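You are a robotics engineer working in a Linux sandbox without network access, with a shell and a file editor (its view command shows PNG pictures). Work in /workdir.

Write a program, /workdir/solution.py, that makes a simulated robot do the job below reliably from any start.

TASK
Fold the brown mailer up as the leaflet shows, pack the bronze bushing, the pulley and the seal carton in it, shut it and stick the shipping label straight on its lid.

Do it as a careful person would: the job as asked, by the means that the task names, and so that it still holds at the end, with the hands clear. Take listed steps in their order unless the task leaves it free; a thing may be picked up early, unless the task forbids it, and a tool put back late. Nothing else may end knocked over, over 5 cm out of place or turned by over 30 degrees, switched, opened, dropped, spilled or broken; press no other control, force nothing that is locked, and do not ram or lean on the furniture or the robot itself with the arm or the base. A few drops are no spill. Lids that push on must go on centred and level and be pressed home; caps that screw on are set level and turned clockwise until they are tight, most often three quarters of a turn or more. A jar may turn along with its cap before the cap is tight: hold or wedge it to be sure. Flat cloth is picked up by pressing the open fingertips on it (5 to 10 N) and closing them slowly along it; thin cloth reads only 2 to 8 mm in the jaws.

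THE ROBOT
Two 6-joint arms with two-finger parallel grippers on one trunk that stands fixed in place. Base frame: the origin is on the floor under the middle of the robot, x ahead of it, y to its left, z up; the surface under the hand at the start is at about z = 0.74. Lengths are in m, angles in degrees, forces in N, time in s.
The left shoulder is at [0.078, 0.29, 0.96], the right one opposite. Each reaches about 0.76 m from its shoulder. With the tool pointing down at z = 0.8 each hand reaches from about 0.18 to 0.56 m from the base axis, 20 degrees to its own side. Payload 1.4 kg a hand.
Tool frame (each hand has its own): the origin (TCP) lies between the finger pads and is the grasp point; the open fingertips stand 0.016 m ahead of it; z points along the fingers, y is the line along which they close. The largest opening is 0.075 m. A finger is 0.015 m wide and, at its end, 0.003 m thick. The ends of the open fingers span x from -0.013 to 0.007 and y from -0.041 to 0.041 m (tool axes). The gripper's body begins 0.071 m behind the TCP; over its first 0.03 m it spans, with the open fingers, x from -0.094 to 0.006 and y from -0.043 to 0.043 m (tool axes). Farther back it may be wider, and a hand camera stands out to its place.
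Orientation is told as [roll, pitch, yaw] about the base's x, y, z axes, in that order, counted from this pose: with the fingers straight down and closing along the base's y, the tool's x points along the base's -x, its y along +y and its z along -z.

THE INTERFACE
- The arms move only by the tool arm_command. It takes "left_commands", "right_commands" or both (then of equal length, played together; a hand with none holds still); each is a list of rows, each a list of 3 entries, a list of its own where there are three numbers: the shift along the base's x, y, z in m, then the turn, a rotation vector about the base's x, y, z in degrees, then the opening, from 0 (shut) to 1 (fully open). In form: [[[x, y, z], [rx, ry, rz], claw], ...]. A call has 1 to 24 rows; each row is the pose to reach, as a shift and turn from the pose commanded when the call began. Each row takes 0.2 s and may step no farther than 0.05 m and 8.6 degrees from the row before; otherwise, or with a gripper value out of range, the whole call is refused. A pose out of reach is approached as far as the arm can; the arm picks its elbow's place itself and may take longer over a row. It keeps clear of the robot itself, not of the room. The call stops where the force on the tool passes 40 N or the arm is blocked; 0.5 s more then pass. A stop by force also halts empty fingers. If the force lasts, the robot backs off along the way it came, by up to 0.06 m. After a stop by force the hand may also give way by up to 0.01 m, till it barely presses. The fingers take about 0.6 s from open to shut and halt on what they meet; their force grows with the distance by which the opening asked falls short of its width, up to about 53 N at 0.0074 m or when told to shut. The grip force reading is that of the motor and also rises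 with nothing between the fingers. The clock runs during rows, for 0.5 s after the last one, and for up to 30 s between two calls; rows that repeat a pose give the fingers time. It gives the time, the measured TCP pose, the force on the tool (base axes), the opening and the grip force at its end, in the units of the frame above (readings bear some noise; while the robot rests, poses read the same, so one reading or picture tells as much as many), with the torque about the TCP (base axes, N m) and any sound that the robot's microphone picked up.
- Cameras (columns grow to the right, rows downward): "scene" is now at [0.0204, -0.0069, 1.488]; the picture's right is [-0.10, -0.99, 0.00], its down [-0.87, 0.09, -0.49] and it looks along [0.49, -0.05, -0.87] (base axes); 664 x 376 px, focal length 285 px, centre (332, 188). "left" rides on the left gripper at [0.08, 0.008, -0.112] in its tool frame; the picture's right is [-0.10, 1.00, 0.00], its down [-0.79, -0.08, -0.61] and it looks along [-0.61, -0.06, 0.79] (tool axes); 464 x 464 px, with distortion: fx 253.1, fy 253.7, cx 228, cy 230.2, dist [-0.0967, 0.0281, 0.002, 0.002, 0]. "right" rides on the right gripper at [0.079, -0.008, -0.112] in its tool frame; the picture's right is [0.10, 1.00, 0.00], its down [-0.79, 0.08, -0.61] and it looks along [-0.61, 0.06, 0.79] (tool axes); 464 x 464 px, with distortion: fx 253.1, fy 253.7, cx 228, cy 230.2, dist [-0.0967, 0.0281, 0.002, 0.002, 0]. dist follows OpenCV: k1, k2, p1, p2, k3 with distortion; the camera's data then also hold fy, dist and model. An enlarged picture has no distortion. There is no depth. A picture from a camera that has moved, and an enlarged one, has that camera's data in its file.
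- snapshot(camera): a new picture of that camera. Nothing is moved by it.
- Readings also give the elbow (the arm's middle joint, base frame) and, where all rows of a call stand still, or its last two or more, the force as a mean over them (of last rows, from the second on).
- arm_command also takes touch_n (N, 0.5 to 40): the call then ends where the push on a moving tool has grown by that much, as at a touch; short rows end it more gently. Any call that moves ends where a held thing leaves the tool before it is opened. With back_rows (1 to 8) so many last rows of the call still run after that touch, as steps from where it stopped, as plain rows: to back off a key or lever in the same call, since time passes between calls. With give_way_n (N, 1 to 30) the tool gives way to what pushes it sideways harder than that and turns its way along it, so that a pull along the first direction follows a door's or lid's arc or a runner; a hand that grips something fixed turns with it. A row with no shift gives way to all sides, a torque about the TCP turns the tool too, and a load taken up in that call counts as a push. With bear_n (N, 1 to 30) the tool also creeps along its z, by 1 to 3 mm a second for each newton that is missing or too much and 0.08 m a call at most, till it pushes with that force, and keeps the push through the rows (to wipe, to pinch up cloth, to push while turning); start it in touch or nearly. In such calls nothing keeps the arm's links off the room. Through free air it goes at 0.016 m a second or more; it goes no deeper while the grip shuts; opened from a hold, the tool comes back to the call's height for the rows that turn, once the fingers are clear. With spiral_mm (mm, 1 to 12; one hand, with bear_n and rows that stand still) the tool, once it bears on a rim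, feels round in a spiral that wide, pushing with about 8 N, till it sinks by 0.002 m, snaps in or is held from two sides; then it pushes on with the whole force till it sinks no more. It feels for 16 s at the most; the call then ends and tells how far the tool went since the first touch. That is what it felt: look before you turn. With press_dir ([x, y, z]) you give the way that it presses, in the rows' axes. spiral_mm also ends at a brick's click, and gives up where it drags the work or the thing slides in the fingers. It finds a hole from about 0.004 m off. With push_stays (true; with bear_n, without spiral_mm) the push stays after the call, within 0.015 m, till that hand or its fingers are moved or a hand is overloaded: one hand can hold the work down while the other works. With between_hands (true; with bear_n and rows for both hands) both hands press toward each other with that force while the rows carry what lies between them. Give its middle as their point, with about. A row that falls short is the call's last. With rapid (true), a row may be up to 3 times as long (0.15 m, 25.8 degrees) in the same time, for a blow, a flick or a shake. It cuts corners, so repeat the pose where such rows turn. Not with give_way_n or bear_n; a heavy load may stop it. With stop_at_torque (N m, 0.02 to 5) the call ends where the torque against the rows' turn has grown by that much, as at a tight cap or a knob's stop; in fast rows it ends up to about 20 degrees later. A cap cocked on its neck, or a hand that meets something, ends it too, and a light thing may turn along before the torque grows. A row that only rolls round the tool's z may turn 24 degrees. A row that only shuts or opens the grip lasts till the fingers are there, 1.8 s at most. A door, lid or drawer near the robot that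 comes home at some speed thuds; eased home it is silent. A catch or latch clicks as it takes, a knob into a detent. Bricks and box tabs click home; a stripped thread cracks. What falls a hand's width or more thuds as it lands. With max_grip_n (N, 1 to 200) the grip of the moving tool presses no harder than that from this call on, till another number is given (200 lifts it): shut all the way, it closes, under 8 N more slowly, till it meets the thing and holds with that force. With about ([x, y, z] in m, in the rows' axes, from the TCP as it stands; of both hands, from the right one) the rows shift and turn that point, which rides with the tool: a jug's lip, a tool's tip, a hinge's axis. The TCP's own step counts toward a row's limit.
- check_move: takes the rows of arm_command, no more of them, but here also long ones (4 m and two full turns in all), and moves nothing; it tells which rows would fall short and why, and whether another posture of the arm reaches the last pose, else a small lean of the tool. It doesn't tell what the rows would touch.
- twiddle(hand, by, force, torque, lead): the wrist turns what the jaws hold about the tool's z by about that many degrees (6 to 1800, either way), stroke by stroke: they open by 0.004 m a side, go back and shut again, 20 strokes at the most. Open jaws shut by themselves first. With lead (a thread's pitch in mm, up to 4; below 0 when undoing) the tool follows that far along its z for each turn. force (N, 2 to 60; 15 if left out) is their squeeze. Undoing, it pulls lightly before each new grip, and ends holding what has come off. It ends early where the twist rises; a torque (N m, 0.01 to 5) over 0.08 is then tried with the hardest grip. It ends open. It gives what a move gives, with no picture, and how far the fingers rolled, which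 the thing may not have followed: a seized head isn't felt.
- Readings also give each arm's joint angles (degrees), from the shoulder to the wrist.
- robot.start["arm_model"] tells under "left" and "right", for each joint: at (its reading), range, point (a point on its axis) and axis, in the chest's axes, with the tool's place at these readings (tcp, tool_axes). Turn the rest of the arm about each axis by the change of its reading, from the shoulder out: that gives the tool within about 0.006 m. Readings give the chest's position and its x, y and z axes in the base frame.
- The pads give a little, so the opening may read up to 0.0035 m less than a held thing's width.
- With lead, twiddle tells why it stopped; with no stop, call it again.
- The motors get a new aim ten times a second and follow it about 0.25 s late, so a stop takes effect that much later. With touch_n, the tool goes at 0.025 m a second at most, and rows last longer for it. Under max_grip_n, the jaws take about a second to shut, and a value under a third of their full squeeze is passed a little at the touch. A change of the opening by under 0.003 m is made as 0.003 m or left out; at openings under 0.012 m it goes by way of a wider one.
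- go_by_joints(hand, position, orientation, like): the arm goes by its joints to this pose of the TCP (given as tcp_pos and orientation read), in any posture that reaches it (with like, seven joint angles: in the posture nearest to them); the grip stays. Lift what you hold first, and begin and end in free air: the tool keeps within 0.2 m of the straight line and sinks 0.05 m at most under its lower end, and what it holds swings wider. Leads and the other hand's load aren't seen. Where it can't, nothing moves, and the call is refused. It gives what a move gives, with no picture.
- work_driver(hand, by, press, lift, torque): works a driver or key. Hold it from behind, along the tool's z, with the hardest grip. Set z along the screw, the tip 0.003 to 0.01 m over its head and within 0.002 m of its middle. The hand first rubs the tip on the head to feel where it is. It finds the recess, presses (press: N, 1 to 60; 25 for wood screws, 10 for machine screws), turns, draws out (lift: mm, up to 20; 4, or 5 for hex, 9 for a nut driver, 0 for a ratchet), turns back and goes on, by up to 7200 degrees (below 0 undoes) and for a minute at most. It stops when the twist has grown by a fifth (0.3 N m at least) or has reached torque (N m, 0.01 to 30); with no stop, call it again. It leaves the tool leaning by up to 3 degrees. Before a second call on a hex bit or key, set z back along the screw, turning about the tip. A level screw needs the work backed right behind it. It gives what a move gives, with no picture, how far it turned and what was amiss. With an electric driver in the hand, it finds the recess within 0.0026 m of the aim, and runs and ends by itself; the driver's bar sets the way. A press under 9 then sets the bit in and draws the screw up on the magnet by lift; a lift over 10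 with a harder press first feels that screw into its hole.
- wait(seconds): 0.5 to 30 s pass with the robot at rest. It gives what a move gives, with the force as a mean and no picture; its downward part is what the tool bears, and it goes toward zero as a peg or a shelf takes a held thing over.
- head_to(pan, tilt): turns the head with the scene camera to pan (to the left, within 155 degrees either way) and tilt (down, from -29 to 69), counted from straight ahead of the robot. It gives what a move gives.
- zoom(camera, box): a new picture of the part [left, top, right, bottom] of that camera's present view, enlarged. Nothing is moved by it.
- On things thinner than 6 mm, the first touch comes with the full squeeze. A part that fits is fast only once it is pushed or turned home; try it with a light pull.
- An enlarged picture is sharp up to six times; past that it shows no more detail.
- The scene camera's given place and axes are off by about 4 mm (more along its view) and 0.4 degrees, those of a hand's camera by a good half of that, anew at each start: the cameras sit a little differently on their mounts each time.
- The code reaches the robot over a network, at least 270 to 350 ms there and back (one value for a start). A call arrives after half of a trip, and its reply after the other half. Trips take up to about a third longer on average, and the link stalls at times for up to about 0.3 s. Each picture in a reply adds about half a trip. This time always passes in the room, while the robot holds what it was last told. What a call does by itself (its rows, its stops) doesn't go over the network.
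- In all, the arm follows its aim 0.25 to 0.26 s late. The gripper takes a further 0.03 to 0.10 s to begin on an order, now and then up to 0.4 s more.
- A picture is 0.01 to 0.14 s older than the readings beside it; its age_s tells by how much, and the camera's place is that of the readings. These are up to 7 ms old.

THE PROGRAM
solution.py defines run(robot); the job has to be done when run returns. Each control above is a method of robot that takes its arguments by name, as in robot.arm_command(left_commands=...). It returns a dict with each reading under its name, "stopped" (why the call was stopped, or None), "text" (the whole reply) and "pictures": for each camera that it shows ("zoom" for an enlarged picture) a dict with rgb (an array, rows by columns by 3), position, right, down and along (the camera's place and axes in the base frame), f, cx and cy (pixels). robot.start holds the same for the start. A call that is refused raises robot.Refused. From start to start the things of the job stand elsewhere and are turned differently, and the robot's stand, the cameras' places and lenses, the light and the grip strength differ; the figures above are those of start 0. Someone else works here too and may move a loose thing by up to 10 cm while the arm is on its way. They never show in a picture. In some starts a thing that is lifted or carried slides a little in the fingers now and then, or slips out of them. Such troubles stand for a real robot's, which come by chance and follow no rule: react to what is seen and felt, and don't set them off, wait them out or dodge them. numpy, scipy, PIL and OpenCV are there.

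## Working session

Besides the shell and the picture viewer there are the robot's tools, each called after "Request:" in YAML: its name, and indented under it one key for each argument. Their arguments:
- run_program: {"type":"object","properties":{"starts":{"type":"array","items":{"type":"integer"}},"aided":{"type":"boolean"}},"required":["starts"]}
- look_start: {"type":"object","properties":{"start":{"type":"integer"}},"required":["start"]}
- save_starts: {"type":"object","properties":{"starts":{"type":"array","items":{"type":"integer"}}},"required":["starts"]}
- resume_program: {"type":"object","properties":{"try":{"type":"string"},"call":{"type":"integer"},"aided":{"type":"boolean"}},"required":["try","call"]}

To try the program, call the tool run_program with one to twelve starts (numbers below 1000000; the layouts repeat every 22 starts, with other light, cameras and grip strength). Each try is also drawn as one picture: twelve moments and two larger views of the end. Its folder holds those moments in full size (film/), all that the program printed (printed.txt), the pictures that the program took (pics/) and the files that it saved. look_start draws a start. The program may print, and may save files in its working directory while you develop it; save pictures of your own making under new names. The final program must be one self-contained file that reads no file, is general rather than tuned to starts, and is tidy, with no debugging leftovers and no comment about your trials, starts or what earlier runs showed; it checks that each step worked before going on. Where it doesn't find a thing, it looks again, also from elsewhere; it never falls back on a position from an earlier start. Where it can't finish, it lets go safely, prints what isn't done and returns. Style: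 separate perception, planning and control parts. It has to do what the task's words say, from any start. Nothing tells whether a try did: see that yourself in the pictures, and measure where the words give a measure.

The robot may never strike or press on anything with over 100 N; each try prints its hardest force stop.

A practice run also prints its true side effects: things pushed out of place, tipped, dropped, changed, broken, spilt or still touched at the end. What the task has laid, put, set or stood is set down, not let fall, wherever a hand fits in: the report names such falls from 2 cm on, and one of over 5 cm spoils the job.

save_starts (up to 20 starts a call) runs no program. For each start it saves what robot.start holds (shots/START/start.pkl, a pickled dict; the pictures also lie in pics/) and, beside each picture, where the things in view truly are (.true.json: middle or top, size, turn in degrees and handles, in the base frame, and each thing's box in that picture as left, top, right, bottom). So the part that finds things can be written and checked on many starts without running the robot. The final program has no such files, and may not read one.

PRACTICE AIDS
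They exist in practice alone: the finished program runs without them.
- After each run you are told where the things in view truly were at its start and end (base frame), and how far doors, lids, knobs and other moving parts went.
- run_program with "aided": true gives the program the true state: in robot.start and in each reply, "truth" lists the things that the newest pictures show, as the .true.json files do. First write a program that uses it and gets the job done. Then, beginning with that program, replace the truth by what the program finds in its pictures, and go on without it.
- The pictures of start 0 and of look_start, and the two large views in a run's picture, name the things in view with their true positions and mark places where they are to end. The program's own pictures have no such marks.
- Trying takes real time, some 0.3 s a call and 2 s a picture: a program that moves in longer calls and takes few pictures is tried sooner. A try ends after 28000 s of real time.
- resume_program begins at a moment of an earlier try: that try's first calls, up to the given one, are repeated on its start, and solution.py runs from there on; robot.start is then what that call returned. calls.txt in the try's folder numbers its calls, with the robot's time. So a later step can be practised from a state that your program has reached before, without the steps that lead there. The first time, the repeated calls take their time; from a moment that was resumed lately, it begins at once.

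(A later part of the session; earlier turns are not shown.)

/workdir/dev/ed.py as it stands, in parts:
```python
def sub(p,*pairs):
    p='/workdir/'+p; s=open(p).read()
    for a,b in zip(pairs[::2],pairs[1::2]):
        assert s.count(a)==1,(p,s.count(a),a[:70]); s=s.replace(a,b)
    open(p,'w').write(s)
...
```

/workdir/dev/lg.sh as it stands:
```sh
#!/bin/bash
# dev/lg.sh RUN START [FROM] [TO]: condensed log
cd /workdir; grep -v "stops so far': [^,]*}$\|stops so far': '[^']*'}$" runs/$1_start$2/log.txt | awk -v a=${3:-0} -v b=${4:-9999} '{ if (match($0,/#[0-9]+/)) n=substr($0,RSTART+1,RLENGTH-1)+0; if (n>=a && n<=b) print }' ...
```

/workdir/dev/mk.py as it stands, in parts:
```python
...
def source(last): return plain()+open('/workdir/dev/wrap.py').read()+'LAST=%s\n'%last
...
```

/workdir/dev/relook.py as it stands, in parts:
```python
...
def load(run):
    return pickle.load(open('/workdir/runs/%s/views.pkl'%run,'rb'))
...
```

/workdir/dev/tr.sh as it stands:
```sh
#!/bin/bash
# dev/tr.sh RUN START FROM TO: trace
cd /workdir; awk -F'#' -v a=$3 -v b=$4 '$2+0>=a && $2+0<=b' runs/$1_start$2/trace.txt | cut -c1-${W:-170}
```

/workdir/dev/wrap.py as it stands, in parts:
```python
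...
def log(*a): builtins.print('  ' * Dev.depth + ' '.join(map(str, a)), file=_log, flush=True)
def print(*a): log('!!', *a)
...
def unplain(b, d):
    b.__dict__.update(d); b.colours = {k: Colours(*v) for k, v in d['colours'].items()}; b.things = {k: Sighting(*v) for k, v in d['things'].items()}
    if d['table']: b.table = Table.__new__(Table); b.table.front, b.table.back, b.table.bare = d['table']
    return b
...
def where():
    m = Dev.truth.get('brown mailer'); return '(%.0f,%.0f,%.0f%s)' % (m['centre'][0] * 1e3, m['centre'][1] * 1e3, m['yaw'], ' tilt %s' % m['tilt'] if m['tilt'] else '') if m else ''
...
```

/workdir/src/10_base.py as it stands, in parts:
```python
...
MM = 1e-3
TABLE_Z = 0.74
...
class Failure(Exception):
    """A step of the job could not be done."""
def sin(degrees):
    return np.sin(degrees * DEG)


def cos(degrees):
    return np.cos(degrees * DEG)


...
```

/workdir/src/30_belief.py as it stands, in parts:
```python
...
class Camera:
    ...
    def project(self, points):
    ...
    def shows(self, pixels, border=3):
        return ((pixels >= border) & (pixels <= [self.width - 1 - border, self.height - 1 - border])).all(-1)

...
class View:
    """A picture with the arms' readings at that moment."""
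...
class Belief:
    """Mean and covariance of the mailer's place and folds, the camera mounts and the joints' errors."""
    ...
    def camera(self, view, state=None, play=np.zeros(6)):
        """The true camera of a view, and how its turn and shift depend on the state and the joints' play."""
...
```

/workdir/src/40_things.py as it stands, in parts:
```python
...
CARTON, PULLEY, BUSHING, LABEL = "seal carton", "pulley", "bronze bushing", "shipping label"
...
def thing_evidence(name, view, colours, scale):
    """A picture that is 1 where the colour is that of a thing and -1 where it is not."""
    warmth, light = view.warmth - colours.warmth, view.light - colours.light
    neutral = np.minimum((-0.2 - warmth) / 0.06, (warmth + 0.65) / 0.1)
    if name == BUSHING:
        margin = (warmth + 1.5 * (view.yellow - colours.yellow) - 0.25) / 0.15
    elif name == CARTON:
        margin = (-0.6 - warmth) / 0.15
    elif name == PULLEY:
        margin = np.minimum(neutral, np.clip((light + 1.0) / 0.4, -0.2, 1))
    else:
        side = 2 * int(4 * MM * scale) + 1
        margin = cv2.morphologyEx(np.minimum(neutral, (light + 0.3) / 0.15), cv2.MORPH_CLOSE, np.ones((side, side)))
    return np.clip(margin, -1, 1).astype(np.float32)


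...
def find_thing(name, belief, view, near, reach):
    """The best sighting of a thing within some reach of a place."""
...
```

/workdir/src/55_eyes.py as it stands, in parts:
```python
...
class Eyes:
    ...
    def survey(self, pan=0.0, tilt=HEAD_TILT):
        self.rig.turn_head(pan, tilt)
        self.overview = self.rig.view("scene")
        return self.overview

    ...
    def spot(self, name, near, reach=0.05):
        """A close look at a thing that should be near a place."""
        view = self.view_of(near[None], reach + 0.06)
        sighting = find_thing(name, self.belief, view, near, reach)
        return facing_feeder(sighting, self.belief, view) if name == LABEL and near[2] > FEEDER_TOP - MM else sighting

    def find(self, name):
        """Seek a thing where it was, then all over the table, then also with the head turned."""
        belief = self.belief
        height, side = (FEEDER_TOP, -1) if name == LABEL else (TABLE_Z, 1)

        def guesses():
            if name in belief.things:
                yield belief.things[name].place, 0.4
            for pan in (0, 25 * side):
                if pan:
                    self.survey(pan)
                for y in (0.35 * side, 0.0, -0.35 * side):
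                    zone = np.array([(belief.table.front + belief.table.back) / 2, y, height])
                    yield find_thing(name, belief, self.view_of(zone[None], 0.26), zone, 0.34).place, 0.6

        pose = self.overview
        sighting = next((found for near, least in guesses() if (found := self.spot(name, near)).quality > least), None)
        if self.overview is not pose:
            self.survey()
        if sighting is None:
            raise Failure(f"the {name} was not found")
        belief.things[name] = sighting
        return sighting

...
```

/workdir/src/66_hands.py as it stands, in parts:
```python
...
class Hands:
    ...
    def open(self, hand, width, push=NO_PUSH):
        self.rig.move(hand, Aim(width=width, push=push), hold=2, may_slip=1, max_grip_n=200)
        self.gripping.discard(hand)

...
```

```bash
cd /workdir && cat > dev/cols.py <<'EOF'
import pickle,json,glob,numpy as np,cv2,sys
ims=[]
for n in sorted(map(int,[p.split('/')[-1] for p in glob.glob('/workdir/shots/*')])):
    s=pickle.load(open('/workdir/shots/%d/start.pkl'%n,'rb')); P=s['pictures']['scene']; T={t['name']:t for t in json.load(open('/workdir/shots/%d/pics/000_scene.true.json'%n))} if isinstance(json.load(open('/workdir/shots/%d/pics/000_scene.true.json'%n)),list) else None
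    if T is None:
        J=json.load(open('/workdir/shots/%d/pics/000_scene.true.json'%n)); k=[v for v in J.values() if isinstance(v,list)][0]; T={t['name']:t for t in k}
    rgb=P['rgb'].astype(float)
    def pr(p):
        d=np.array(p)-P['position']; z=d@P['along']; return np.array([P['cx']+P['f']*(d@P['right'])/z,P['cy']+P['f']*(d@P['down'])/z])
    def col(ps):
        q=np.array([pr(p) for p in ps]).round().astype(int); q=np.clip(q,0,[663,375]); return np.median(rgb[q[:,1],q[:,0]],0)
    def ring(c,r,z): return [(c[0]+r*np.cos(a),c[1]+r*np.sin(a),z) for a in np.arange(0,6.28,.4)]
    out=[]
    f=lambda c:(np.log(c[1]+4),np.log(c[0]+4)-np.log(c[2]+4),2*np.log(c[1]+4)-np.log(c[0]+4)-np.log(c[2]+4))
    card=col(ring(T['brown mailer']['centre'],.04,.743)) if 'brown mailer' in T else None
    if card is None or 'pulley' not in T: print(n,'missing'); continue
    pu=col(ring(T['pulley']['centre'],.013,.757)); tb=col(ring(T['pulley']['centre'],.05,.74))
    print(n,'card',card.astype(int),'%.2f'%f(card)[1],'pul',pu.astype(int),'dw %.2f dl %.2f dy %.2f'%(f(pu)[1]-f(card)[1],f(pu)[0]-f(card)[0],f(pu)[2]-f(card)[2]),'table',tb.astype(int),'dw %.2f dl %.2f dy %.2f'%(f(tb)[1]-f(card)[1],f(tb)[0]-f(card)[0],f(tb)[2]-f(card)[2]))
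EOF
sleep 20; python3 dev/cols.py
```

```text
0 card [198 159 115] 0.53 pul [173 162 155] dw -0.42 dl 0.02 dy -0.12 table [127  91  67] dw 0.08 dl -0.53 dy -0.12
1 card [163 151 116] 0.33 pul [146 150 149] dw -0.36 dl -0.00 dy -0.14 table [108  86  66] dw 0.14 dl -0.54 dy -0.14
2 card [170 144 110] 0.42 pul [124 119 114] dw -0.34 dl -0.18 dy -0.09 table [98 72 52] dw 0.18 dl -0.67 dy -0.08
3 card [162 143 109] 0.39 pul [120 120 118] dw -0.38 dl -0.17 dy -0.13 table [85 65 47] dw 0.17 dl -0.75 dy -0.08
4 card [215 186 134] 0.46 pul [142 140 129] dw -0.37 dl -0.28 dy -0.12 table [120  95  65] dw 0.12 dl -0.65 dy -0.05
5 card [162 141 111] 0.37 pul [ 99 100 101] dw -0.39 dl -0.33 dy -0.09 table [72 62 50] dw -0.03 dl -0.79 dy -0.05
6 card [162 140 105] 0.42 pul [56 58 56] dw -0.42 dl -0.85 dy -0.08 table [43 44 44] dw -0.46 dl -1.09 dy -0.11
7 card [193 162 117] 0.49 pul [119 117 109] dw -0.40 dl -0.32 dy -0.10 table [100  74  51] dw 0.15 dl -0.76 dy -0.08
8 card [175 145 100] 0.54 pul [144 138 126] dw -0.41 dl -0.05 dy -0.13 table [105  76  52] dw 0.12 dl -0.63 dy -0.14
9 card [158 148 119] 0.27 pul [121 132 136] dw -0.39 dl -0.11 dy -0.08 table [94 77 61] dw 0.14 dl -0.62 dy -0.10
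10 card [182 153 115] 0.45 pul [136 133 125] dw -0.36 dl -0.14 dy -0.07 table [104  76  55] dw 0.16 dl -0.67 dy -0.10
11 card [188 164 124] 0.41 pul [66 67 66] dw -0.41 dl -0.86 dy -0.12 table [93 76 63] dw -0.04 dl -0.74 dy -0.15
12 card [169 151 124] 0.30 pul [123 130 134] dw -0.38 dl -0.15 dy -0.06 table [91 74 59] dw 0.10 dl -0.68 dy -0.06
13 card [182 157 122] 0.39 pul [134 134 134] dw -0.38 dl -0.16 dy -0.11 table [103  78  58] dw 0.16 dl -0.68 dy -0.10
14 card [198 172 134] 0.38 pul [147 149 150] dw -0.40 dl -0.14 dy -0.10 table [121  94  72] dw 0.12 dl -0.59 dy -0.09
15 card [185 161 118] 0.44 pul [137 136 127] dw -0.37 dl -0.16 dy -0.10 table [104  81  57] dw 0.14 dl -0.66 dy -0.08
16 card [169 145 104] 0.47 pul [105 107 103] dw -0.45 dl -0.30 dy -0.12 table [78 61 41] dw 0.14 dl -0.83 dy -0.04
17 card [178 145 104] 0.52 pul [125 116 107] dw -0.36 dl -0.22 dy -0.12 table [95 73 53] dw 0.03 dl -0.66 dy -0.07
18 card [177 161 125] 0.34 pul [133 139 141] dw -0.39 dl -0.14 dy -0.12 table [86 70 57] dw 0.05 dl -0.80 dy -0.16
19 card [123 114  98] 0.22 pul [53 56 58] dw -0.30 dl -0.68 dy -0.07 table [88 81 72] dw -0.03 dl -0.32 dy -0.03
20 card [179 154 119] 0.39 pul [135 133 129] dw -0.35 dl -0.15 dy -0.09 table [103  80  61] dw 0.11 dl -0.63 dy -0.08
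21 card [177 152 111] 0.45 pul [37 37 36] dw -0.43 dl -1.32 dy -0.10 table [51 50 49] dw -0.42 dl -1.05 dy -0.14
35 card [253 233 172] 0.38 pul [232 220 204] dw -0.25 dl -0.06 dy -0.19 table [186 137  94] dw 0.29 dl -0.52 dy -0.15
44 card [191 169 128] 0.39 pul [144 147 141] dw -0.37 dl -0.14 dy -0.09 table [103  80  60] dw 0.13 dl -0.72 dy -0.11
45 card [156 138 112] 0.32 pul [127 129 135] dw -0.38 dl -0.07 dy -0.11 table [99 77 61] dw 0.14 dl -0.56 dy -0.12
46 card [168 145 112] 0.39 pul [127 126 122] dw -0.36 dl -0.14 dy -0.09 table [97 73 54] dw 0.15 dl -0.66 dy -0.10
47 card [162 145 108] 0.40 pul [110 114 110] dw -0.40 dl -0.23 dy -0.11 table [86 69 48] dw 0.15 dl -0.72 dy -0.07
48 card [188 156 117] 0.46 pul [143 133 126] dw -0.34 dl -0.15 dy -0.11 table [112  82  59] dw 0.15 dl -0.62 dy -0.08
49 card [157 135 103] 0.41 pul [59 59 61] dw -0.44 dl -0.78 dy -0.13 table [64 64 56] dw -0.28 dl -0.71 dy 0.01
50 card [173 156 125] 0.31 pul [126 130 129] dw -0.33 dl -0.18 dy -0.08 table [99 79 60] dw 0.16 dl -0.65 dy -0.06
51 card [191 162 124] 0.42 pul [132 128 126] dw -0.37 dl -0.23 dy -0.11 table [107  81  60] dw 0.13 dl -0.67 dy -0.08
52 card [200 174 131] 0.41 pul [152 152 146] dw -0.37 dl -0.13 dy -0.11 table [119  90  65] dw 0.16 dl -0.64 dy -0.10
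53 card [198 163 123] 0.46 pul [159 153 150] dw -0.40 dl -0.06 dy -0.11 table [121  88  65] dw 0.13 dl -0.59 dy -0.09
54 card [170 153 121] 0.33 pul [126 133 133] dw -0.39 dl -0.14 dy -0.08 table [106  85  65] dw 0.13 dl -0.57 dy -0.10
55 card [197 166 123] 0.46 pul [136 135 129] dw -0.40 dl -0.20 dy -0.09 table [105  80  59] dw 0.10 dl -0.70 dy -0.09
56 card [206 173 125] 0.49 pul [166 159 147] dw -0.36 dl -0.08 dy -0.11 table [116  86  60] dw 0.14 dl -0.68 dy -0.09
57 card [180 153 115] 0.44 pul [136 134 132] dw -0.41 dl -0.13 dy -0.11 table [107  81  60] dw 0.12 dl -0.61 dy -0.09
58 card [217 178 124] 0.55 pul [161 151 136] dw -0.39 dl -0.16 dy -0.12 table [133  97  67] dw 0.11 dl -0.59 dy -0.12
59 card [210 179 136] 0.43 pul [142 135 130] dw -0.34 dl -0.28 dy -0.13 table [122  92  68] dw 0.13 dl -0.64 dy -0.09
60 card [200 169 133] 0.40 pul [148 142 141] dw -0.35 dl -0.17 dy -0.10 table [120  86  64] dw 0.20 dl -0.65 dy -0.11
61 card [180 158 126] 0.35 pul [129 125 126] dw -0.32 dl -0.23 dy -0.13 table [98 76 63] dw 0.08 dl -0.70 dy -0.15
62 card [218 184 138] 0.45 pul [155 149 139] dw -0.34 dl -0.21 dy -0.09 table [114  84  59] dw 0.18 dl -0.76 dy -0.08
63 card [179 156 119] 0.40 pul [127 128 125] dw -0.39 dl -0.19 dy -0.10 table [91 71 52] dw 0.12 dl -0.75 dy -0.08
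64 card [177 152 119] 0.39 pul [121 120 120] dw -0.38 dl -0.23 dy -0.11 table [92 70 53] dw 0.14 dl -0.74 dy -0.08
65 card [81 76 76] 0.06 pul [135 135 134] dw -0.05 dl 0.55 dy 0.07 table [102  78  57] dw 0.49 dl 0.02 dy 0.10
66 card [185 156 125] 0.38 pul [153 152 155] dw -0.39 dl -0.03 dy -0.08 table [103  78  63] dw 0.09 dl -0.67 dy -0.12
67 card [204 181 146] 0.32 pul [150 153 152] dw -0.34 dl -0.17 dy -0.07 table [123  98  74] dw 0.16 dl -0.60 dy -0.05
68 card [171 156 126] 0.30 pul [62 66 71] dw -0.42 dl -0.82 dy -0.11 table [70 68 64] dw -0.21 dl -0.80 dy -0.08
69 card [176 155 113] 0.43 pul [120 120 112] dw -0.36 dl -0.25 dy -0.11 table [95 74 52] dw 0.15 dl -0.72 dy -0.10
70 card [173 142 105] 0.48 pul [121 113 107] dw -0.37 dl -0.22 dy -0.10 table [96 70 50] dw 0.12 dl -0.67 dy -0.08
71 card [169 152 121] 0.33 pul [131 138 139] dw -0.39 dl -0.10 dy -0.09 table [97 78 60] dw 0.13 dl -0.64 dy -0.07
72 card [187 148 104] 0.57 pul [37 37 35] dw -0.51 dl -1.30 dy -0.05 table [49 47 45] dw -0.48 dl -1.09 dy -0.12
73 card [203 179 139] 0.37 pul [157 165 165] dw -0.41 dl -0.08 dy -0.08 table [100  81  74] dw -0.07 dl -0.77 dy -0.24
74 card [203 171 130] 0.43 pul [111 102  90] dw -0.23 dl -0.50 dy -0.06 table [97 72 51] dw 0.16 dl -0.84 dy -0.07
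75 card [207 182 140] 0.38 pul [159 164 162] dw -0.40 dl -0.10 dy -0.10 table [128 103  77] dw 0.10 dl -0.55 dy -0.06
76 card [184 154 119] 0.42 pul [121 118 118] dw -0.40 dl -0.26 dy -0.10 table [102  76  57] dw 0.12 dl -0.68 dy -0.09
77 card [173 146 109] 0.44 pul [38 38 38] dw -0.46 dl -1.26 dy -0.10 table [50 49 49] dw -0.43 dl -1.03 dy -0.11
78 card [170 146 109] 0.43 pul [121 119 113] dw -0.37 dl -0.20 dy -0.10 table [98 75 55] dw 0.12 dl -0.63 dy -0.08
79 card [59 61 59] -0.01 pul [145 145 144] dw 0.01 dl 0.83 dy -0.05 table [110  85  64] dw 0.52 dl 0.32 dy -0.02
80 card [187 164 130] 0.35 pul [147 153 159] dw -0.43 dl -0.07 dy -0.09 table [119  95  76] dw 0.08 dl -0.52 dy -0.09
81 card [138 113  81] 0.51 pul [99 92 83] dw -0.34 dl -0.20 dy -0.11 table [77 55 37] dw 0.16 dl -0.68 dy -0.09
82 card [165 147 113] 0.37 pul [140 142 141] dw -0.37 dl -0.04 dy -0.13 table [102  80  61] dw 0.11 dl -0.58 dy -0.11
```

```bash
cd /workdir && cat > dev/sights.py <<'EOF'
"re-evaluates all saved sightings with the present and a trial evidence"
import sys; sys.path.insert(0,'/workdir/dev'); import mk,os,re,glob; os.chdir('/workdir/tmp'); exec(mk.source(0))
def getview(d):
    n,p,j,w=d['view']; return View(n,dict(p,rgb=cv2.imdecode(p['rgb'],1)),j,w), unplain(Belief(),pickle.loads(d['prior']))
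old=thing_evidence
def new(name, view, colours, scale):
    warmth, light, yellow = view.warmth - colours.warmth, view.light - colours.light, view.yellow - colours.yellow
    neutral = np.minimum((-0.26 - warmth - yellow) / 0.08, (warmth + 0.65) / 0.1)
    if name == PULLEY: margin = np.minimum(neutral, np.clip((light + 1.0) / 0.4, -0.2, 1))
    elif name == LABEL:
        side = 2 * int(4 * MM * scale) + 1
        margin = cv2.morphologyEx(np.minimum(neutral, (light + 0.3) / 0.15), cv2.MORPH_CLOSE, np.ones((side, side)))
    else: return old(name, view, colours, scale)
    return np.clip(margin, -1, 1).astype(np.float32)
res={}
for run in sorted(glob.glob('/workdir/runs/109_*')+glob.glob('/workdir/runs/110_*')):
    V=pickle.load(open(run+'/views.pkl','rb'))
    for l in open(run+'/log.txt'):
        m=re.search(r'(spot|hand) (.+?) p(\d+) (.*) true \((-?\d+),(-?\d+),(-?\d+),(-?\d+)\)',l)
        if not m: continue
        kind,name,k=m[1],m[2],int(m[3]); t=np.array([int(m[i]) for i in (5,6,7)])*1e-3
        view,b=getview(V[k]); near=np.r_[t[:2],t[2] if name==LABEL else TABLE_Z]
        if not b.camera(view)[0].shows(b.camera(view)[0].project(near[None]),20).all(): continue
        o=[]
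        for f in ((old,new) if name in (PULLEY,LABEL) else (old,)):
            thing_evidence=f; s=find_thing(name,b,view,near,.04); o+=[s.quality,np.linalg.norm(s.place-near)*1e3]
        res.setdefault((kind,name),[]).append((run.split('/')[-1],k,*o))
for key,r in res.items():
    a=np.array([x[2:] for x in r]); builtins.print(key,len(r),'median',np.round(np.median(a,0),2).tolist())
    for x in sorted(r,key=lambda x:min(x[2::2]))[:6]: builtins.print('    ',x[0],x[1],np.round(x[2:],2).tolist())
EOF
time python3 dev/sights.py
```

```text
('spot', 'shipping label') 55 median [0.99, 4.35, 0.99, 4.35]
     109_start12 154 [0.98, 2.2, 0.98, 2.2]
     109_start12 15 [0.99, 4.35, 0.99, 4.35]
     109_start12 147 [0.99, 4.35, 0.99, 4.35]
     109_start18 129 [0.99, 7.47, 0.99, 7.47]
     110_start31 146 [0.99, 10.89, 0.99, 10.89]
     110_start31 15 [0.99, 10.89, 0.99, 10.89]
('spot', 'seal carton') 113 median [0.84, 3.97]
     110_start35 18 [0.7, 3.61]
     109_start16 122 [0.76, 0.47]
     110_start36 132 [0.76, 6.67]
     110_start39 113 [0.78, 3.79]
     109_start16 110 [0.78, 0.97]
     110_start36 120 [0.79, 7.12]
('spot', 'pulley') 122 median [0.94, 3.91, 0.94, 3.91]
     110_start35 29 [0.45, 0.71, 0.95, 0.71]
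     110_start35 27 [0.46, 0.71, 0.95, 0.71]
     110_start35 20 [0.47, 2.69, 0.95, 2.92]
     110_start35 22 [0.47, 2.69, 0.95, 2.5]
     109_start15 19 [0.92, 2.5, 0.92, 2.5]
     109_start15 23 [0.92, 2.5, 0.92, 2.5]
('spot', 'bronze bushing') 119 median [0.92, 4.12]
     110_start39 129 [0.74, 2.06]
     110_start39 133 [0.74, 2.06]
     109_start10 132 [0.75, 5.85]
     109_start10 128 [0.76, 5.85]
     109_start11 126 [0.76, 1.58]
     109_start11 122 [0.76, 2.06]
('hand', 'bronze bushing') 41 median [0.77, 5.1]
     110_start4 31 [0.61, 7.78]
     110_start21 35 [0.63, 7.81]
     109_start21 35 [0.63, 7.11]
     109_start11 24 [0.68, 4.72]
     109_start16 32 [0.68, 3.54]
     110_start15 31 [0.69, 4.74]
('hand', 'pulley') 44 median [0.89, 6.53, 0.76, 6.94]
     109_start15 27 [0.42, 10.2, 0.46, 10.69]
     110_start15 27 [0.45, 8.63, 0.49, 9.22]
     109_start15 30 [0.45, 9.49, 0.5, 10.92]
     109_start15 24 [0.47, 9.96, 0.52, 10.44]
     110_start15 24 [0.48, 8.73, 0.52, 9.34]
     110_start21 31 [0.6, 5.1, 0.49, 5.85]
('hand', 'seal carton') 36 median [0.87, 6.56]
     109_start11 28 [0.57, 2.04]
     109_start19 24 [0.66, 7.9]
     109_start3 24 [0.75, 9.93]
     110_start29 32 [0.78, 7.11]
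     109_start16 28 [0.8, 5.84]
     109_start11 110 [0.8, 10.98]
('hand', 'shipping label') 16 median [0.99, 5.97, 0.99, 5.97]
     109_start1 140 [0.95, 8.15, 0.96, 8.24]
     109_start16 130 [0.98, 6.71, 0.98, 6.71]
     109_start12 148 [0.98, 3.12, 0.98, 3.12]
     110_start31 147 [0.99, 14.34, 0.99, 14.34]
     110_start29 153 [0.99, 8.77, 0.99, 8.77]
     109_start18 130 [0.99, 6.87, 0.99, 6.87]
real	0m17.749s
user	0m17.265s
sys	0m0.544s
```

```bash
cd /workdir && cat dev/ed.py && python3 - <<'EOF'
import sys; sys.path.insert(0,'dev'); from ed import *
sub('src/40_things.py','''    warmth, light = view.warmth - colours.warmth, view.light - colours.light
    neutral = np.minimum((-0.2 - warmth) / 0.06, (warmth + 0.65) / 0.1)
    if name == BUSHING:
        margin = (warmth + 1.5 * (view.yellow - colours.yellow) - 0.25) / 0.15''','''    warmth, light, yellow = view.warmth - colours.warmth, view.light - colours.light, view.yellow - colours.yellow
    cool = np.maximum((-0.2 - warmth) / 0.06, (-0.28 - warmth - yellow) / 0.08)  # the second needs no red, which may be burnt out
    neutral = np.minimum(cool, (warmth + 0.65) / 0.1)
    if name == BUSHING:
        margin = (warmth + 1.5 * yellow - 0.25) / 0.15''')
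sub('src/55_eyes.py','''        pose = self.overview
        sighting = next((found for near, least in guesses() if (found := self.spot(name, near)).quality > least), None)
        if self.overview is not pose:
            self.survey()
        if sighting is None:
            raise Failure(f"the {name} was not found")
''','''        pose, sightings = self.overview, []
        for near, convincing in guesses():
            sightings.append(self.spot(name, near))
            if sightings[-1].quality > convincing:
                break
        if self.overview is not pose:
            self.survey()
        sighting = max(sightings, key=lambda sighting: sighting.quality)
        if sighting.quality < 0.35:
            raise Failure(f"the {name} was not found")
''')
EOF
sed -i 's/for f in ((old,new) if name in (PULLEY,LABEL) else (old,))/for f in (old,)/' dev/sights.py; python3 dev/sights.py | grep -A3 "pulley\|label"
```

```text
def sub(p,*pairs):
    p='/workdir/'+p; s=open(p).read()
    for a,b in zip(pairs[::2],pairs[1::2]):
        assert s.count(a)==1,(p,s.count(a),a[:70]); s=s.replace(a,b)
    open(p,'w').write(s)
def between(p,a,b,new):
    p='/workdir/'+p; s=open(p).read(); assert s.count(a)==1,(p,s.count(a),a); i=s.index(a); j=s.index(b,i+1) if b else len(s)
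    open(p,'w').write(s[:i]+new+s[j:])
('spot', 'shipping label') 55 median [0.99, 4.38]
     109_start12 154 [0.98, 2.2]
     110_start29 152 [0.99, 8.97]
     109_start18 129 [0.99, 7.47]
--
('spot', 'pulley') 122 median [0.94, 3.91]
     109_start15 23 [0.92, 2.5]
     109_start15 19 [0.92, 2.5]
     109_start15 29 [0.92, 2.5]
--
('hand', 'pulley') 44 median [0.81, 6.94]
     109_start15 27 [0.44, 10.2]
     110_start15 27 [0.47, 8.63]
     109_start15 30 [0.48, 9.49]
--
('hand', 'shipping label') 16 median [0.99, 5.97]
     109_start1 140 [0.96, 8.24]
     109_start16 130 [0.98, 6.71]
     109_start12 148 [0.98, 3.12]
```

```bash
cd /workdir && dev/lg.sh 110 4 | cut -c1-170 | tail -42
```

```text
#0 == finding the mailer, the parts and the label (0 s)
table 0.230 0.705 (361,98,-127)
#48 look p22 1s (361,98,-127) d(-6,1,0)  
#48 == laying out the blank (96 s)
#48 > setting the pulley aside
  carry take lean 0 put tilt 0 z [0.0, 0.0, -1.0] x [-0.3, -1.0, 0.0]
!! Trouble with setting the pulley aside: the pulley may have been moved
#60 look p25 1s (361,98,-127) d(-6,1,0)  
#60 > setting the pulley aside
  carry take lean 0 put tilt 0 z [0.0, 0.0, -1.0] x [-0.3, -1.0, 0.0]
#84 look p29 1s (361,98,-127) d(-6,1,0)  
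#84 > setting the bronze bushing aside
  carry take lean 0 put tilt 0 z [0.0, 0.0, -1.0] x [-0.6, -0.8, 0.0]
  #88 hand bronze bushing p31 (411,396,24) q0.62 true (416,391,749,8) tilt 0
#107 look p33 1s (361,98,-127) d(-6,1,0)  
#107 > dragging the blank
#137 look p39 1s (397,112,-62) d(-6,1,-0)  
#137 == folding the front and back walls (272 s)
#137 > the tuck flap
  pinch left [  0. 214.] z [0.34, 0.0, -0.94] tilt 52 cost 3.7
!! Trouble with the tuck flap: a finger has slid over the flap
#153 look p41 2s (396,111,-63) d(-5,1,0)  
#153 > the tuck flap
  pinch left [  0. 214.] z [0.34, 0.0, -0.94] tilt 52 cost 3.8
!! Trouble with the tuck flap: a finger has slid over the flap
#170 look p43 1s (397,111,-63) d(-5,2,0)  
#170 > the tuck flap
  pinch left [  0. 214.] z [0.34, 0.0, -0.94] tilt 52 cost 3.8
!! Trouble with the tuck flap: a finger has slid over the flap
#186 look p45 1s (398,112,-63) d(-5,1,0)  
#186 > the tuck flap
  pinch left [ -0. 214.] z [0.34, -0.0, -0.94] tilt 52 cost 3.8
!! Trouble with the tuck flap: a finger has slid over the flap
#203 look p47 2s (401,111,-63) d(-5,2,-0)  
#203 > the tuck flap
  pinch left [-30. 214.] z [0.34, -0.0, -0.94] tilt 52 cost 3.9
!! Trouble with the tuck flap: a finger has slid over the flap
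#220 look p49 1s (404,112,-64) d(-5,1,-0)  
FAILED the tuck flap did not come right
calls 220 real 458 s
```

```bash
cd /workdir && python3 - <<'EOF'
import sys; sys.path.insert(0,'dev'); from ed import *
sub('src/40_things.py','''    cool = np.maximum((-0.2 - warmth) / 0.06, (-0.28 - warmth - yellow) / 0.08)  # the second needs no red, which may be burnt out
''','''    burnt = view.light > np.log(180)  # the red of bright card may be cut off, so green stands in for it
    cool = np.where(burnt, (-0.26 - warmth - yellow) / 0.08, (-0.2 - warmth) / 0.06)
''')
EOF
python3 dev/sights.py | grep -A3 "pulley\|label"; dev/tr.sh 110 4 137 222 | cut -c1-150 | grep -v "^>" | awk 'NR<=75'
```

```text
('spot', 'shipping label') 55 median [0.99, 4.35]
     109_start12 154 [0.98, 2.2]
     109_start18 129 [0.99, 7.47]
     110_start31 146 [0.99, 10.89]
--
('spot', 'pulley') 122 median [0.94, 3.91]
     109_start15 19 [0.92, 2.5]
     109_start15 23 [0.92, 2.5]
     109_start15 29 [0.92, 2.5]
--
('hand', 'pulley') 44 median [0.89, 6.53]
     109_start15 27 [0.42, 10.2]
     110_start15 27 [0.45, 8.63]
     109_start15 30 [0.45, 9.49]
--
('hand', 'shipping label') 16 median [0.99, 5.97]
     109_start1 140 [0.95, 8.15]
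     109_start16 130 [0.98, 6.71]
     109_start12 148 [0.98, 3.12]
#138 l [-15 241 41] lag[-1 3 4] F[-5 -7 0] w75  
#140 l [-0 246 8] lag[0 -3 -1] F[-1 0 2] w72 (397,111,-62) 
#141 l [-1 245 8] lag[1 -2 -1] F[-1 -1 2] w72  
#142 l [-1 244 8] lag[1 -1 -1] F[-4 -5 1] w72 (396,111,-62) 
#143 l [-3 243 0] lag[3 0 0] F[-1 -3 25] w72  
#144 l [-2 253 -0] lag[2 -10 1] F[1 3 25] w21  
#145 l [1 252 7] lag[-1 -9 -6] F[-4 -4 2] w36 (396,111,-63) 
#146 l [-19 252 77] lag[-0 1 1] F[0 -1 -1] w36  
#147 l [-400 59 219] lag[-3 5 1] F[-1 2 0] w0  
#150 r [480 -404 218] lag[2 2 2] F[2 0 1] w0  
#154 l [-16 243 42] lag[1 2 3] F[-4 -6 0] w75  
#156 l [-3 242 6] lag[3 1 4] F[-1 0 2] w72  
#157 l [-2 241 5] lag[2 2 5] F[-4 -5 2] w72  
#158 l [3 243 6] lag[-3 0 4] F[-2 -4 1] w72  
#159 l [3 244 6] lag[-3 -1 4] F[-0 -1 2] w72  
#160 l [2 242 -1] lag[-2 1 5] F[2 6 23] w71  
#161 l [-1 234 -2] lag[1 9 6] F[1 -1 23] w20  
#162 l [2 243 5] lag[-2 -0 -1] F[-1 -1 1] w35 (398,111,-63) 
#163 l [-18 239 77] lag[-0 2 -0] F[0 -1 -2] w35 (397,111,-63) 
#164 l [-404 61 221] lag[-0 1 -1] F[-0 3 1] w0  
#167 r [483 -399 220] lag[1 1 0] F[-3 -1 -2] w0  
#171 l [-16 243 41] lag[0 1 4] F[-3 -6 1] w75  
#173 l [-2 248 9] lag[2 -5 -1] F[-3 -6 2] w72  
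#174 l [1 244 9] lag[-1 -1 -1] F[-2 -2 0] w72  
#175 l [0 244 9] lag[-0 -1 -1] F[-2 -2 0] w72  
#176 l [-5 243 -2] lag[5 0 4] F[-1 -4 24] w72  
#177 l [-5 244 -1] lag[4 -1 4] F[1 2 24] w30  
#178 l [-3 241 5] lag[3 2 -3] F[-2 -4 6] w45 (398,112,-63) 
#179 l [-21 238 72] lag[-0 5 5] F[-1 -1 -2] w45  
#180 l [-405 55 222] lag[1 6 -1] F[-0 3 1] w0  
#183 r [483 -399 220] lag[0 -0 0] F[-1 -1 -1] w0  
#187 l [-17 241 41] lag[2 3 4] F[-2 -6 -1] w75  
#189 l [-5 238 8] lag[5 5 3] F[3 5 0] w72 (399,111,-63) 
#190 l [1 245 10] lag[-1 -2 1] F[3 5 -0] w72 (400,111,-63) 
#191 l [2 244 10] lag[-2 -1 1] F[2 2 -1] w72  
#192 l [-0 241 9] lag[0 2 2] F[-1 -1 -1] w72  
#193 l [-2 239 -1] lag[2 4 7] F[0 2 23] w71  
#194 l [-3 226 -3] lag[3 17 8] F[-2 -1 25] w21  
#195 l [5 244 12] lag[-5 -1 -7] F[-3 -5 0] w36 (401,111,-63) 
#196 l [-17 238 79] lag[-0 2 4] F[1 0 -2] w36  
#197 l [-406 59 218] lag[1 2 2] F[-1 2 0] w0  
#200 r [483 -400 220] lag[0 -0 0] F[-2 -1 -0] w0  
#204 l [-45 239 41] lag[-0 6 4] F[-3 -5 0] w75  
#206 l [-33 240 5] lag[3 3 5] F[-1 -1 3] w72  
#207 l [-31 241 5] lag[1 2 5] F[-4 -5 2] w72  
#208 l [-30 242 5] lag[-0 1 5] F[-2 -1 2] w72 (402,111,-64) 
#209 l [-27 243 5] lag[-3 -0 4] F[-2 -2 2] w72  
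#210 l [-28 242 -2] lag[-2 1 5] F[-1 5 23] w71 (403,111,-64) 
#211 l [-29 239 -3] lag[-1 4 6] F[-1 -0 24] w21  
#212 l [-25 242 6] lag[-5 1 -2] F[-3 -5 1] w36 (404,112,-64) 
#213 l [-45 239 76] lag[-1 2 1] F[0 -0 -2] w36  
#214 l [-406 51 221] lag[-1 2 -1] F[-1 3 1] w0  
#217 r [486 -397 220] lag[0 -0 0] F[-1 -1 -1] w0  
```

```bash
cd /workdir && sed -n 79,180p src/30_belief.py; sed -n 60,187p src/35_edges.py
```

```text
class Belief:
    """Mean and covariance of the mailer's place and folds, the camera mounts and the joints' errors."""

    def __init__(self):
        self.mean, spread = np.zeros(STATE_SIZE), np.zeros(STATE_SIZE)
        self.mean[2] = TABLE_Z
        spread[PLACEMENT] = [0.01, 0.01, 0.1 * MM, 0.03 * DEG, 0.03 * DEG, 3 * DEG]
        spread[ANGLES] = 0.05 * DEG
        spread[SCENE_MOUNT] = [0.4 * DEG] * 3 + [5 * MM] * 3
        for hand in HANDS:
            spread[OFFSETS[hand]] = 2.5 * DEG
            self.mean[FLEX[hand]] = np.array([0.08, 0.08, 0.08, 0.3, 0.3, 0.3]) * DEG
            spread[FLEX[hand]] = np.array([0.01, 0.08, 0.1, 0.25, 0.2, 0.01]) * DEG
            spread[HAND_MOUNT[hand]] = [0.25 * DEG] * 3 + [2.5 * MM] * 3
            spread[BASE_SHIFT[hand]] = 6 * MM
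        self.cov = np.diag(spread ** 2)
        self.colours = {}  # by camera
        self.springy = set()  # creases that have been bent and that nothing holds
        self.seen = self.mean[:ANGLES.stop].copy()  # the mailer at the last look
        self.table = None
        self.things = {}  # sightings of what stands on the table or in the mailer, by name

    def mailer(self, state=None):
        state = self.mean if state is None else state
        return Mailer(state[PLACEMENT], state[ANGLES])

    def loosen(self, index, spread, value=None):
        """Forget what was known of one number."""
        self.cov[index, :] = self.cov[:, index] = 0
        self.cov[index, index] = spread ** 2
        if value is not None:
            self.mean[index] = value

    def expect_place(self, shift, degrees, centre=None, yaw=None):
        for axis in (0, 1):
            self.loosen(axis, shift, None if centre is None else centre[axis])
        self.loosen(5, degrees * DEG, None if yaw is None else yaw * DEG)

    def expect_fold(self, crease, spread, angle=None):
        self.loosen(ANGLES.start + CREASES.index(crease), spread * DEG, None if angle is None else angle * DEG)

    def expect(self, folds):
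        """Creases are about to be worked; the next look has to tell whether they rest at these angles."""
        self.springy |= set(folds)
        for crease, angle in folds.items():
            self.expect_fold(crease, 10, angle)

    def hold_fast(self, folds):
        """Creases are locked at these angles."""
        self.springy -= set(folds)
        for crease, angle in folds.items():
            self.expect_fold(crease, 0.05, angle)
            self.seen[ANGLES.start + CREASES.index(crease)] = angle * DEG

    def trust(self, state, shift, degrees, folds):
        """Take the mailer to be near a state: within a shift, a turn, and at most so many degrees at springy creases."""
        self.expect_place(shift, degrees, state[:2], state[5] / DEG)
        for crease, angle, spread in zip(CREASES, state[ANGLES] / DEG, self.spread()[ANGLES] / DEG):
            self.expect_fold(crease, folds if spread > 4.5 else 2 if crease in self.springy else 0.05, angle)

    def spread(self):
        return np.sqrt(np.diag(self.cov))

    def fix_calibration(self):
        """From now on pictures tell of the mailer alone."""
        for index in range(ANGLES.stop, STATE_SIZE):
            self.loosen(index, 1e-5)

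    def joint_errors(self, hand, joints, state=None):
        """True joint angles less those read, for an arm that bears only its own weight."""
        state = self.mean if state is None else state
        return state[OFFSETS[hand]] + state[FLEX[hand]] * CHAINS[hand].weight_torques(joints)

    def camera(self, view, state=None, play=np.zeros(6)):
        """The true camera of a view, and how its turn and shift depend on the state and the joints' play."""
        state = self.mean if state is None else state
        slopes = np.zeros((6, STATE_SIZE))
        if view.name == "scene":
            slopes[:, SCENE_MOUNT] = np.eye(6)
            camera = Camera(view.picture, view.position, view.axes)
            return camera.moved(state[SCENE_MOUNT] + 0.1 * play, view.position), slopes, 0.1 * np.eye(6)
        chain, joints = CHAINS[view.name], view.joints[view.name]
        read_tcp, read_axes = chain.forward(joints)[:2]
        tcp, axes, points, joint_axes = chain.forward(joints + self.joint_errors(view.name, joints, state) + play)
        mount = state[HAND_MOUNT[view.name]]
        position = tcp + axes @ (read_axes.T @ (view.position - read_tcp) + mount[3:])
        by_joint = np.vstack([joint_axes.T, np.cross(joint_axes, position - points).T])
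        slopes[:, OFFSETS[view.name]] = by_joint
        slopes[:, FLEX[view.name]] = by_joint * chain.weight_torques(joints)
        slopes[:, HAND_MOUNT[view.name]] = np.kron(np.eye(2), axes)
        slopes[3:, BASE_SHIFT[view.name]] = np.eye(3)
        position = position + state[BASE_SHIFT[view.name]]
        return Camera(view.picture, position, axes @ exp_rot(mount[:3]) @ read_axes.T @ view.axes), slopes, by_joint

    def robot_balls(self, view, state=None):
        state = self.mean if state is None else state
        return np.vstack([
            CHAINS[hand].balls(joints + self.joint_errors(hand, joints, state), view.widths[hand])
            + np.r_[state[BASE_SHIFT[hand]], 0]
            for hand, joints in view.joints.items()
        ])

    """Offsets (pixels, outward) and strengths of the likeliest card edges near each predicted one."""
    half = 3
    spacing = np.maximum(0.5, reach * outline.scale / 14)[:, None]
    steps = np.arange(-14 - half, 15 + half)
    pixels = outline.pixels[:, None] + (steps * spacing)[..., None] * outline.normals[:, None]
    sideways = (outline.normals[:, ::-1] * [1, -1] * (1.2 * MM * outline.scale)[:, None])[:, None]
    light, warmth = (
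        sum(read(image, pixels + k * sideways) for k in (-1, 0, 1)) / 3 for image in (view.light + 2 * view.yellow, view.warmth)
    )
    count = len(steps) - 2 * half
    inside = sum(light[:, k:k + count] for k in range(half)) / half
    outside = sum(light[:, half + 1 + k:half + 1 + k + count] for k in range(half)) / half
    strength = inside - outside
    warm = warmth > colours.warmth - 0.22
    strength *= warm[:, :count] & warm[:, -count:]
    peaks = (strength[:, 1:-1] >= strength[:, :-2]) & (strength[:, 1:-1] > strength[:, 2:]) & (strength[:, 1:-1] > 0.08)
    ranked = np.argsort(-np.where(peaks, strength[:, 1:-1], 0), axis=1)[:, :candidates]
    before, at, after = (np.take_along_axis(strength, ranked + k, 1) for k in range(3))
    offsets = (ranked + 1 - 14 + 0.5 * (before - after) / np.minimum(before - 2 * at + after, -1e-6)) * spacing
    found = np.take_along_axis(peaks, ranked, 1)
    return np.where(found, offsets, 1e3), np.where(found, at, 0)


def fit_edges(belief, views, start=None, reaches=(8, 5, 3, 2)):
    """Fit the mailer's edges to the views. Returns the new mean and covariance and how well each panel matched."""
    size = STATE_SIZE + 6 * len(views)
    prior = np.r_[belief.mean, np.zeros(size - STATE_SIZE)]
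    information = np.diag(np.r_[np.zeros(STATE_SIZE), np.tile(JOINT_PLAY ** -2, len(views))])
    information[:STATE_SIZE, :STATE_SIZE] = np.linalg.inv(belief.cov)
    state = prior.copy()
    if start is not None:
        state[:len(start)] = start
    for reach in reaches:
        mailer, blocks = belief.mailer(state), []
        for number, view in enumerate(views):
            play = slice(STATE_SIZE + 6 * number, STATE_SIZE + 6 * number + 6)
            camera, camera_slopes, play_slopes = belief.camera(view, state, state[play])
            outline = Outline(mailer, camera, belief.robot_balls(view, state))
            slopes = np.zeros((len(outline.points), size))
            slopes[:, :STATE_SIZE], slopes[:, play] = outline.slopes(mailer, camera, camera_slopes, play_slopes)
            offsets, strengths = find_edges(view, outline, reach * MM, belief.colours[view.name])
            noise = np.hypot(0.4, 0.3 * MM * outline.scale)
            blocks.append((slopes, offsets, strengths, noise, reach * MM * outline.scale, outline.panels))
        slopes, offsets, strengths, noise, window, panels = (np.concatenate(part) for part in zip(*blocks))
        step, rows = np.zeros(size), np.arange(len(noise))
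        for share in (0.6, 0.45, 0.3, 0.22, 0.16, 0.12):
            width = np.maximum(1.5 * noise, share * window)[:, None]
            misses = offsets - (slopes @ step)[:, None]
            support = np.minimum(strengths / 0.25, 1) / (1 + (misses / width) ** 2) ** 2
            best = support.argmax(1)
            weights = 0.25 * support[rows, best] / np.maximum(noise, 0.5 * width[:, 0]) ** 2
            total = information + (slopes.T * weights) @ slopes
            step = np.linalg.solve(total, information @ (prior - state) + slopes.T @ (weights * offsets[rows, best]))
        state += step
    matched = np.abs(misses[rows, best]) < 2.5 * noise
    matches = {name: (int(matched[panels == n].sum()), int((panels == n).sum())) for n, name in enumerate(NAMES)}
    return state[:STATE_SIZE], np.linalg.inv(total)[:STATE_SIZE, :STATE_SIZE], matches


def match_share(matches, names=NAMES):
    matched, seen = np.sum([matches[name] for name in names], axis=0)
    return matched / max(seen, 1)


def card_contrast(view):
    """A picture that is 1 on what looks like flat card, -1 on the table and 0 on what has no warm colour."""
    warm = view.warmth > np.percentile(view.warmth, 85) - 0.33
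    warm = cv2.erode(warm.astype(np.uint8), np.ones((3, 3))) > 0
    levels = np.clip(np.exp(view.light[warm]), 0, 255).astype(np.uint8)
    threshold = np.log(cv2.threshold(levels, 0, 255, cv2.THRESH_OTSU)[0] + 1)
    contrast = np.where(warm, np.clip((view.light - threshold) / 0.15, -1, 1), 0).astype(np.float32)
    card = [np.median(image[contrast > 0.9]) for image in (view.light, view.warmth, view.yellow)]
    return contrast, Colours(*card, np.median(view.yellow[contrast < -0.9]))


def flat_rim():
    """Points and normals of the flat blank's outer rim."""
    beyond = EDGE_POINT[:, :2] + 6 * MM * EDGE_NORMAL[:, :2]
    free = np.all([panel.depth_inside(beyond) < 0 for panel in PANELS.values()], axis=0)
    return EDGE_POINT[free], EDGE_NORMAL[free]


RIM_POINT, RIM_NORMAL = flat_rim()


def search_flat_blank(belief, view):
    """Middle, yaw and score (1 at best) of the flat blank, sought over the whole table."""
    cell, low = 4 * MM, np.array([-0.05, -0.6])
    grid = np.stack(np.meshgrid(np.arange(250), np.arange(300), indexing="ij"), -1) * cell + low
    camera = belief.camera(view)[0]
    pixels = camera.project(np.dstack([grid, np.full(grid.shape[:2], TABLE_Z + CARD)]))
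    contrast, belief.colours[view.name] = card_contrast(view)
    top_view = cv2.GaussianBlur(read(contrast, pixels) * camera.shows(pixels), (0, 0), 1.0).astype(np.float32)
    best = (-1, None, None)
    for yaw in range(-180, 180, 3):
        kernel = np.zeros((151, 151), np.float32)
        for depth, sign in ((-7 * MM, 1), (7 * MM, -1)):
            cells = np.round((RIM_POINT + depth * RIM_NORMAL) @ turn(UP, yaw).T / cell).astype(int) + 75
            np.add.at(kernel, (cells[:, 0], cells[:, 1]), sign / (2 * len(cells)))
        scores = cv2.filter2D(top_view, -1, kernel, borderType=cv2.BORDER_CONSTANT)
        index = np.unravel_index(scores.argmax(), scores.shape)
        if scores[index] > best[0]:
            best = (float(scores[index]), grid[index], yaw)
    return best


def align_hand_view(belief, view):
    """A state under which a hand camera's picture of the flat blank roughly fits."""
    contrast, belief.colours[view.name] = card_contrast(view)
    mailer = belief.mailer()
    camera, slopes, _ = belief.camera(view)
    spread = slopes @ belief.cov @ slopes.T + np.diag([0.2 * DEG] * 3 + [MM] * 3) ** 2
    root = np.linalg.cholesky(spread)
    points, normals = RIM_POINT @ mailer.axes.T + mailer.origin, RIM_NORMAL @ mailer.axes.T
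    error = np.zeros(6)
    for blur, depth in ((10, 15 * MM), (5, 8 * MM), (2, 4 * MM)):
        image = cv2.GaussianBlur(contrast, (0, 0), blur)

        def cost(guess):
            moved = camera.moved(root @ guess, camera.position)
            inner, outer = moved.project(points - depth * normals), moved.project(points + depth * normals)
            seen = moved.shows(inner) & moved.shows(outer)
            return 0.003 * guess @ guess - np.mean((read(image, inner) - read(image, outer)) * seen)

        error = minimize(cost, error, method="BFGS", options=dict(eps=0.02, maxiter=40)).x
    return belief.mean + belief.cov @ slopes.T @ np.linalg.solve(spread, root @ error)
```

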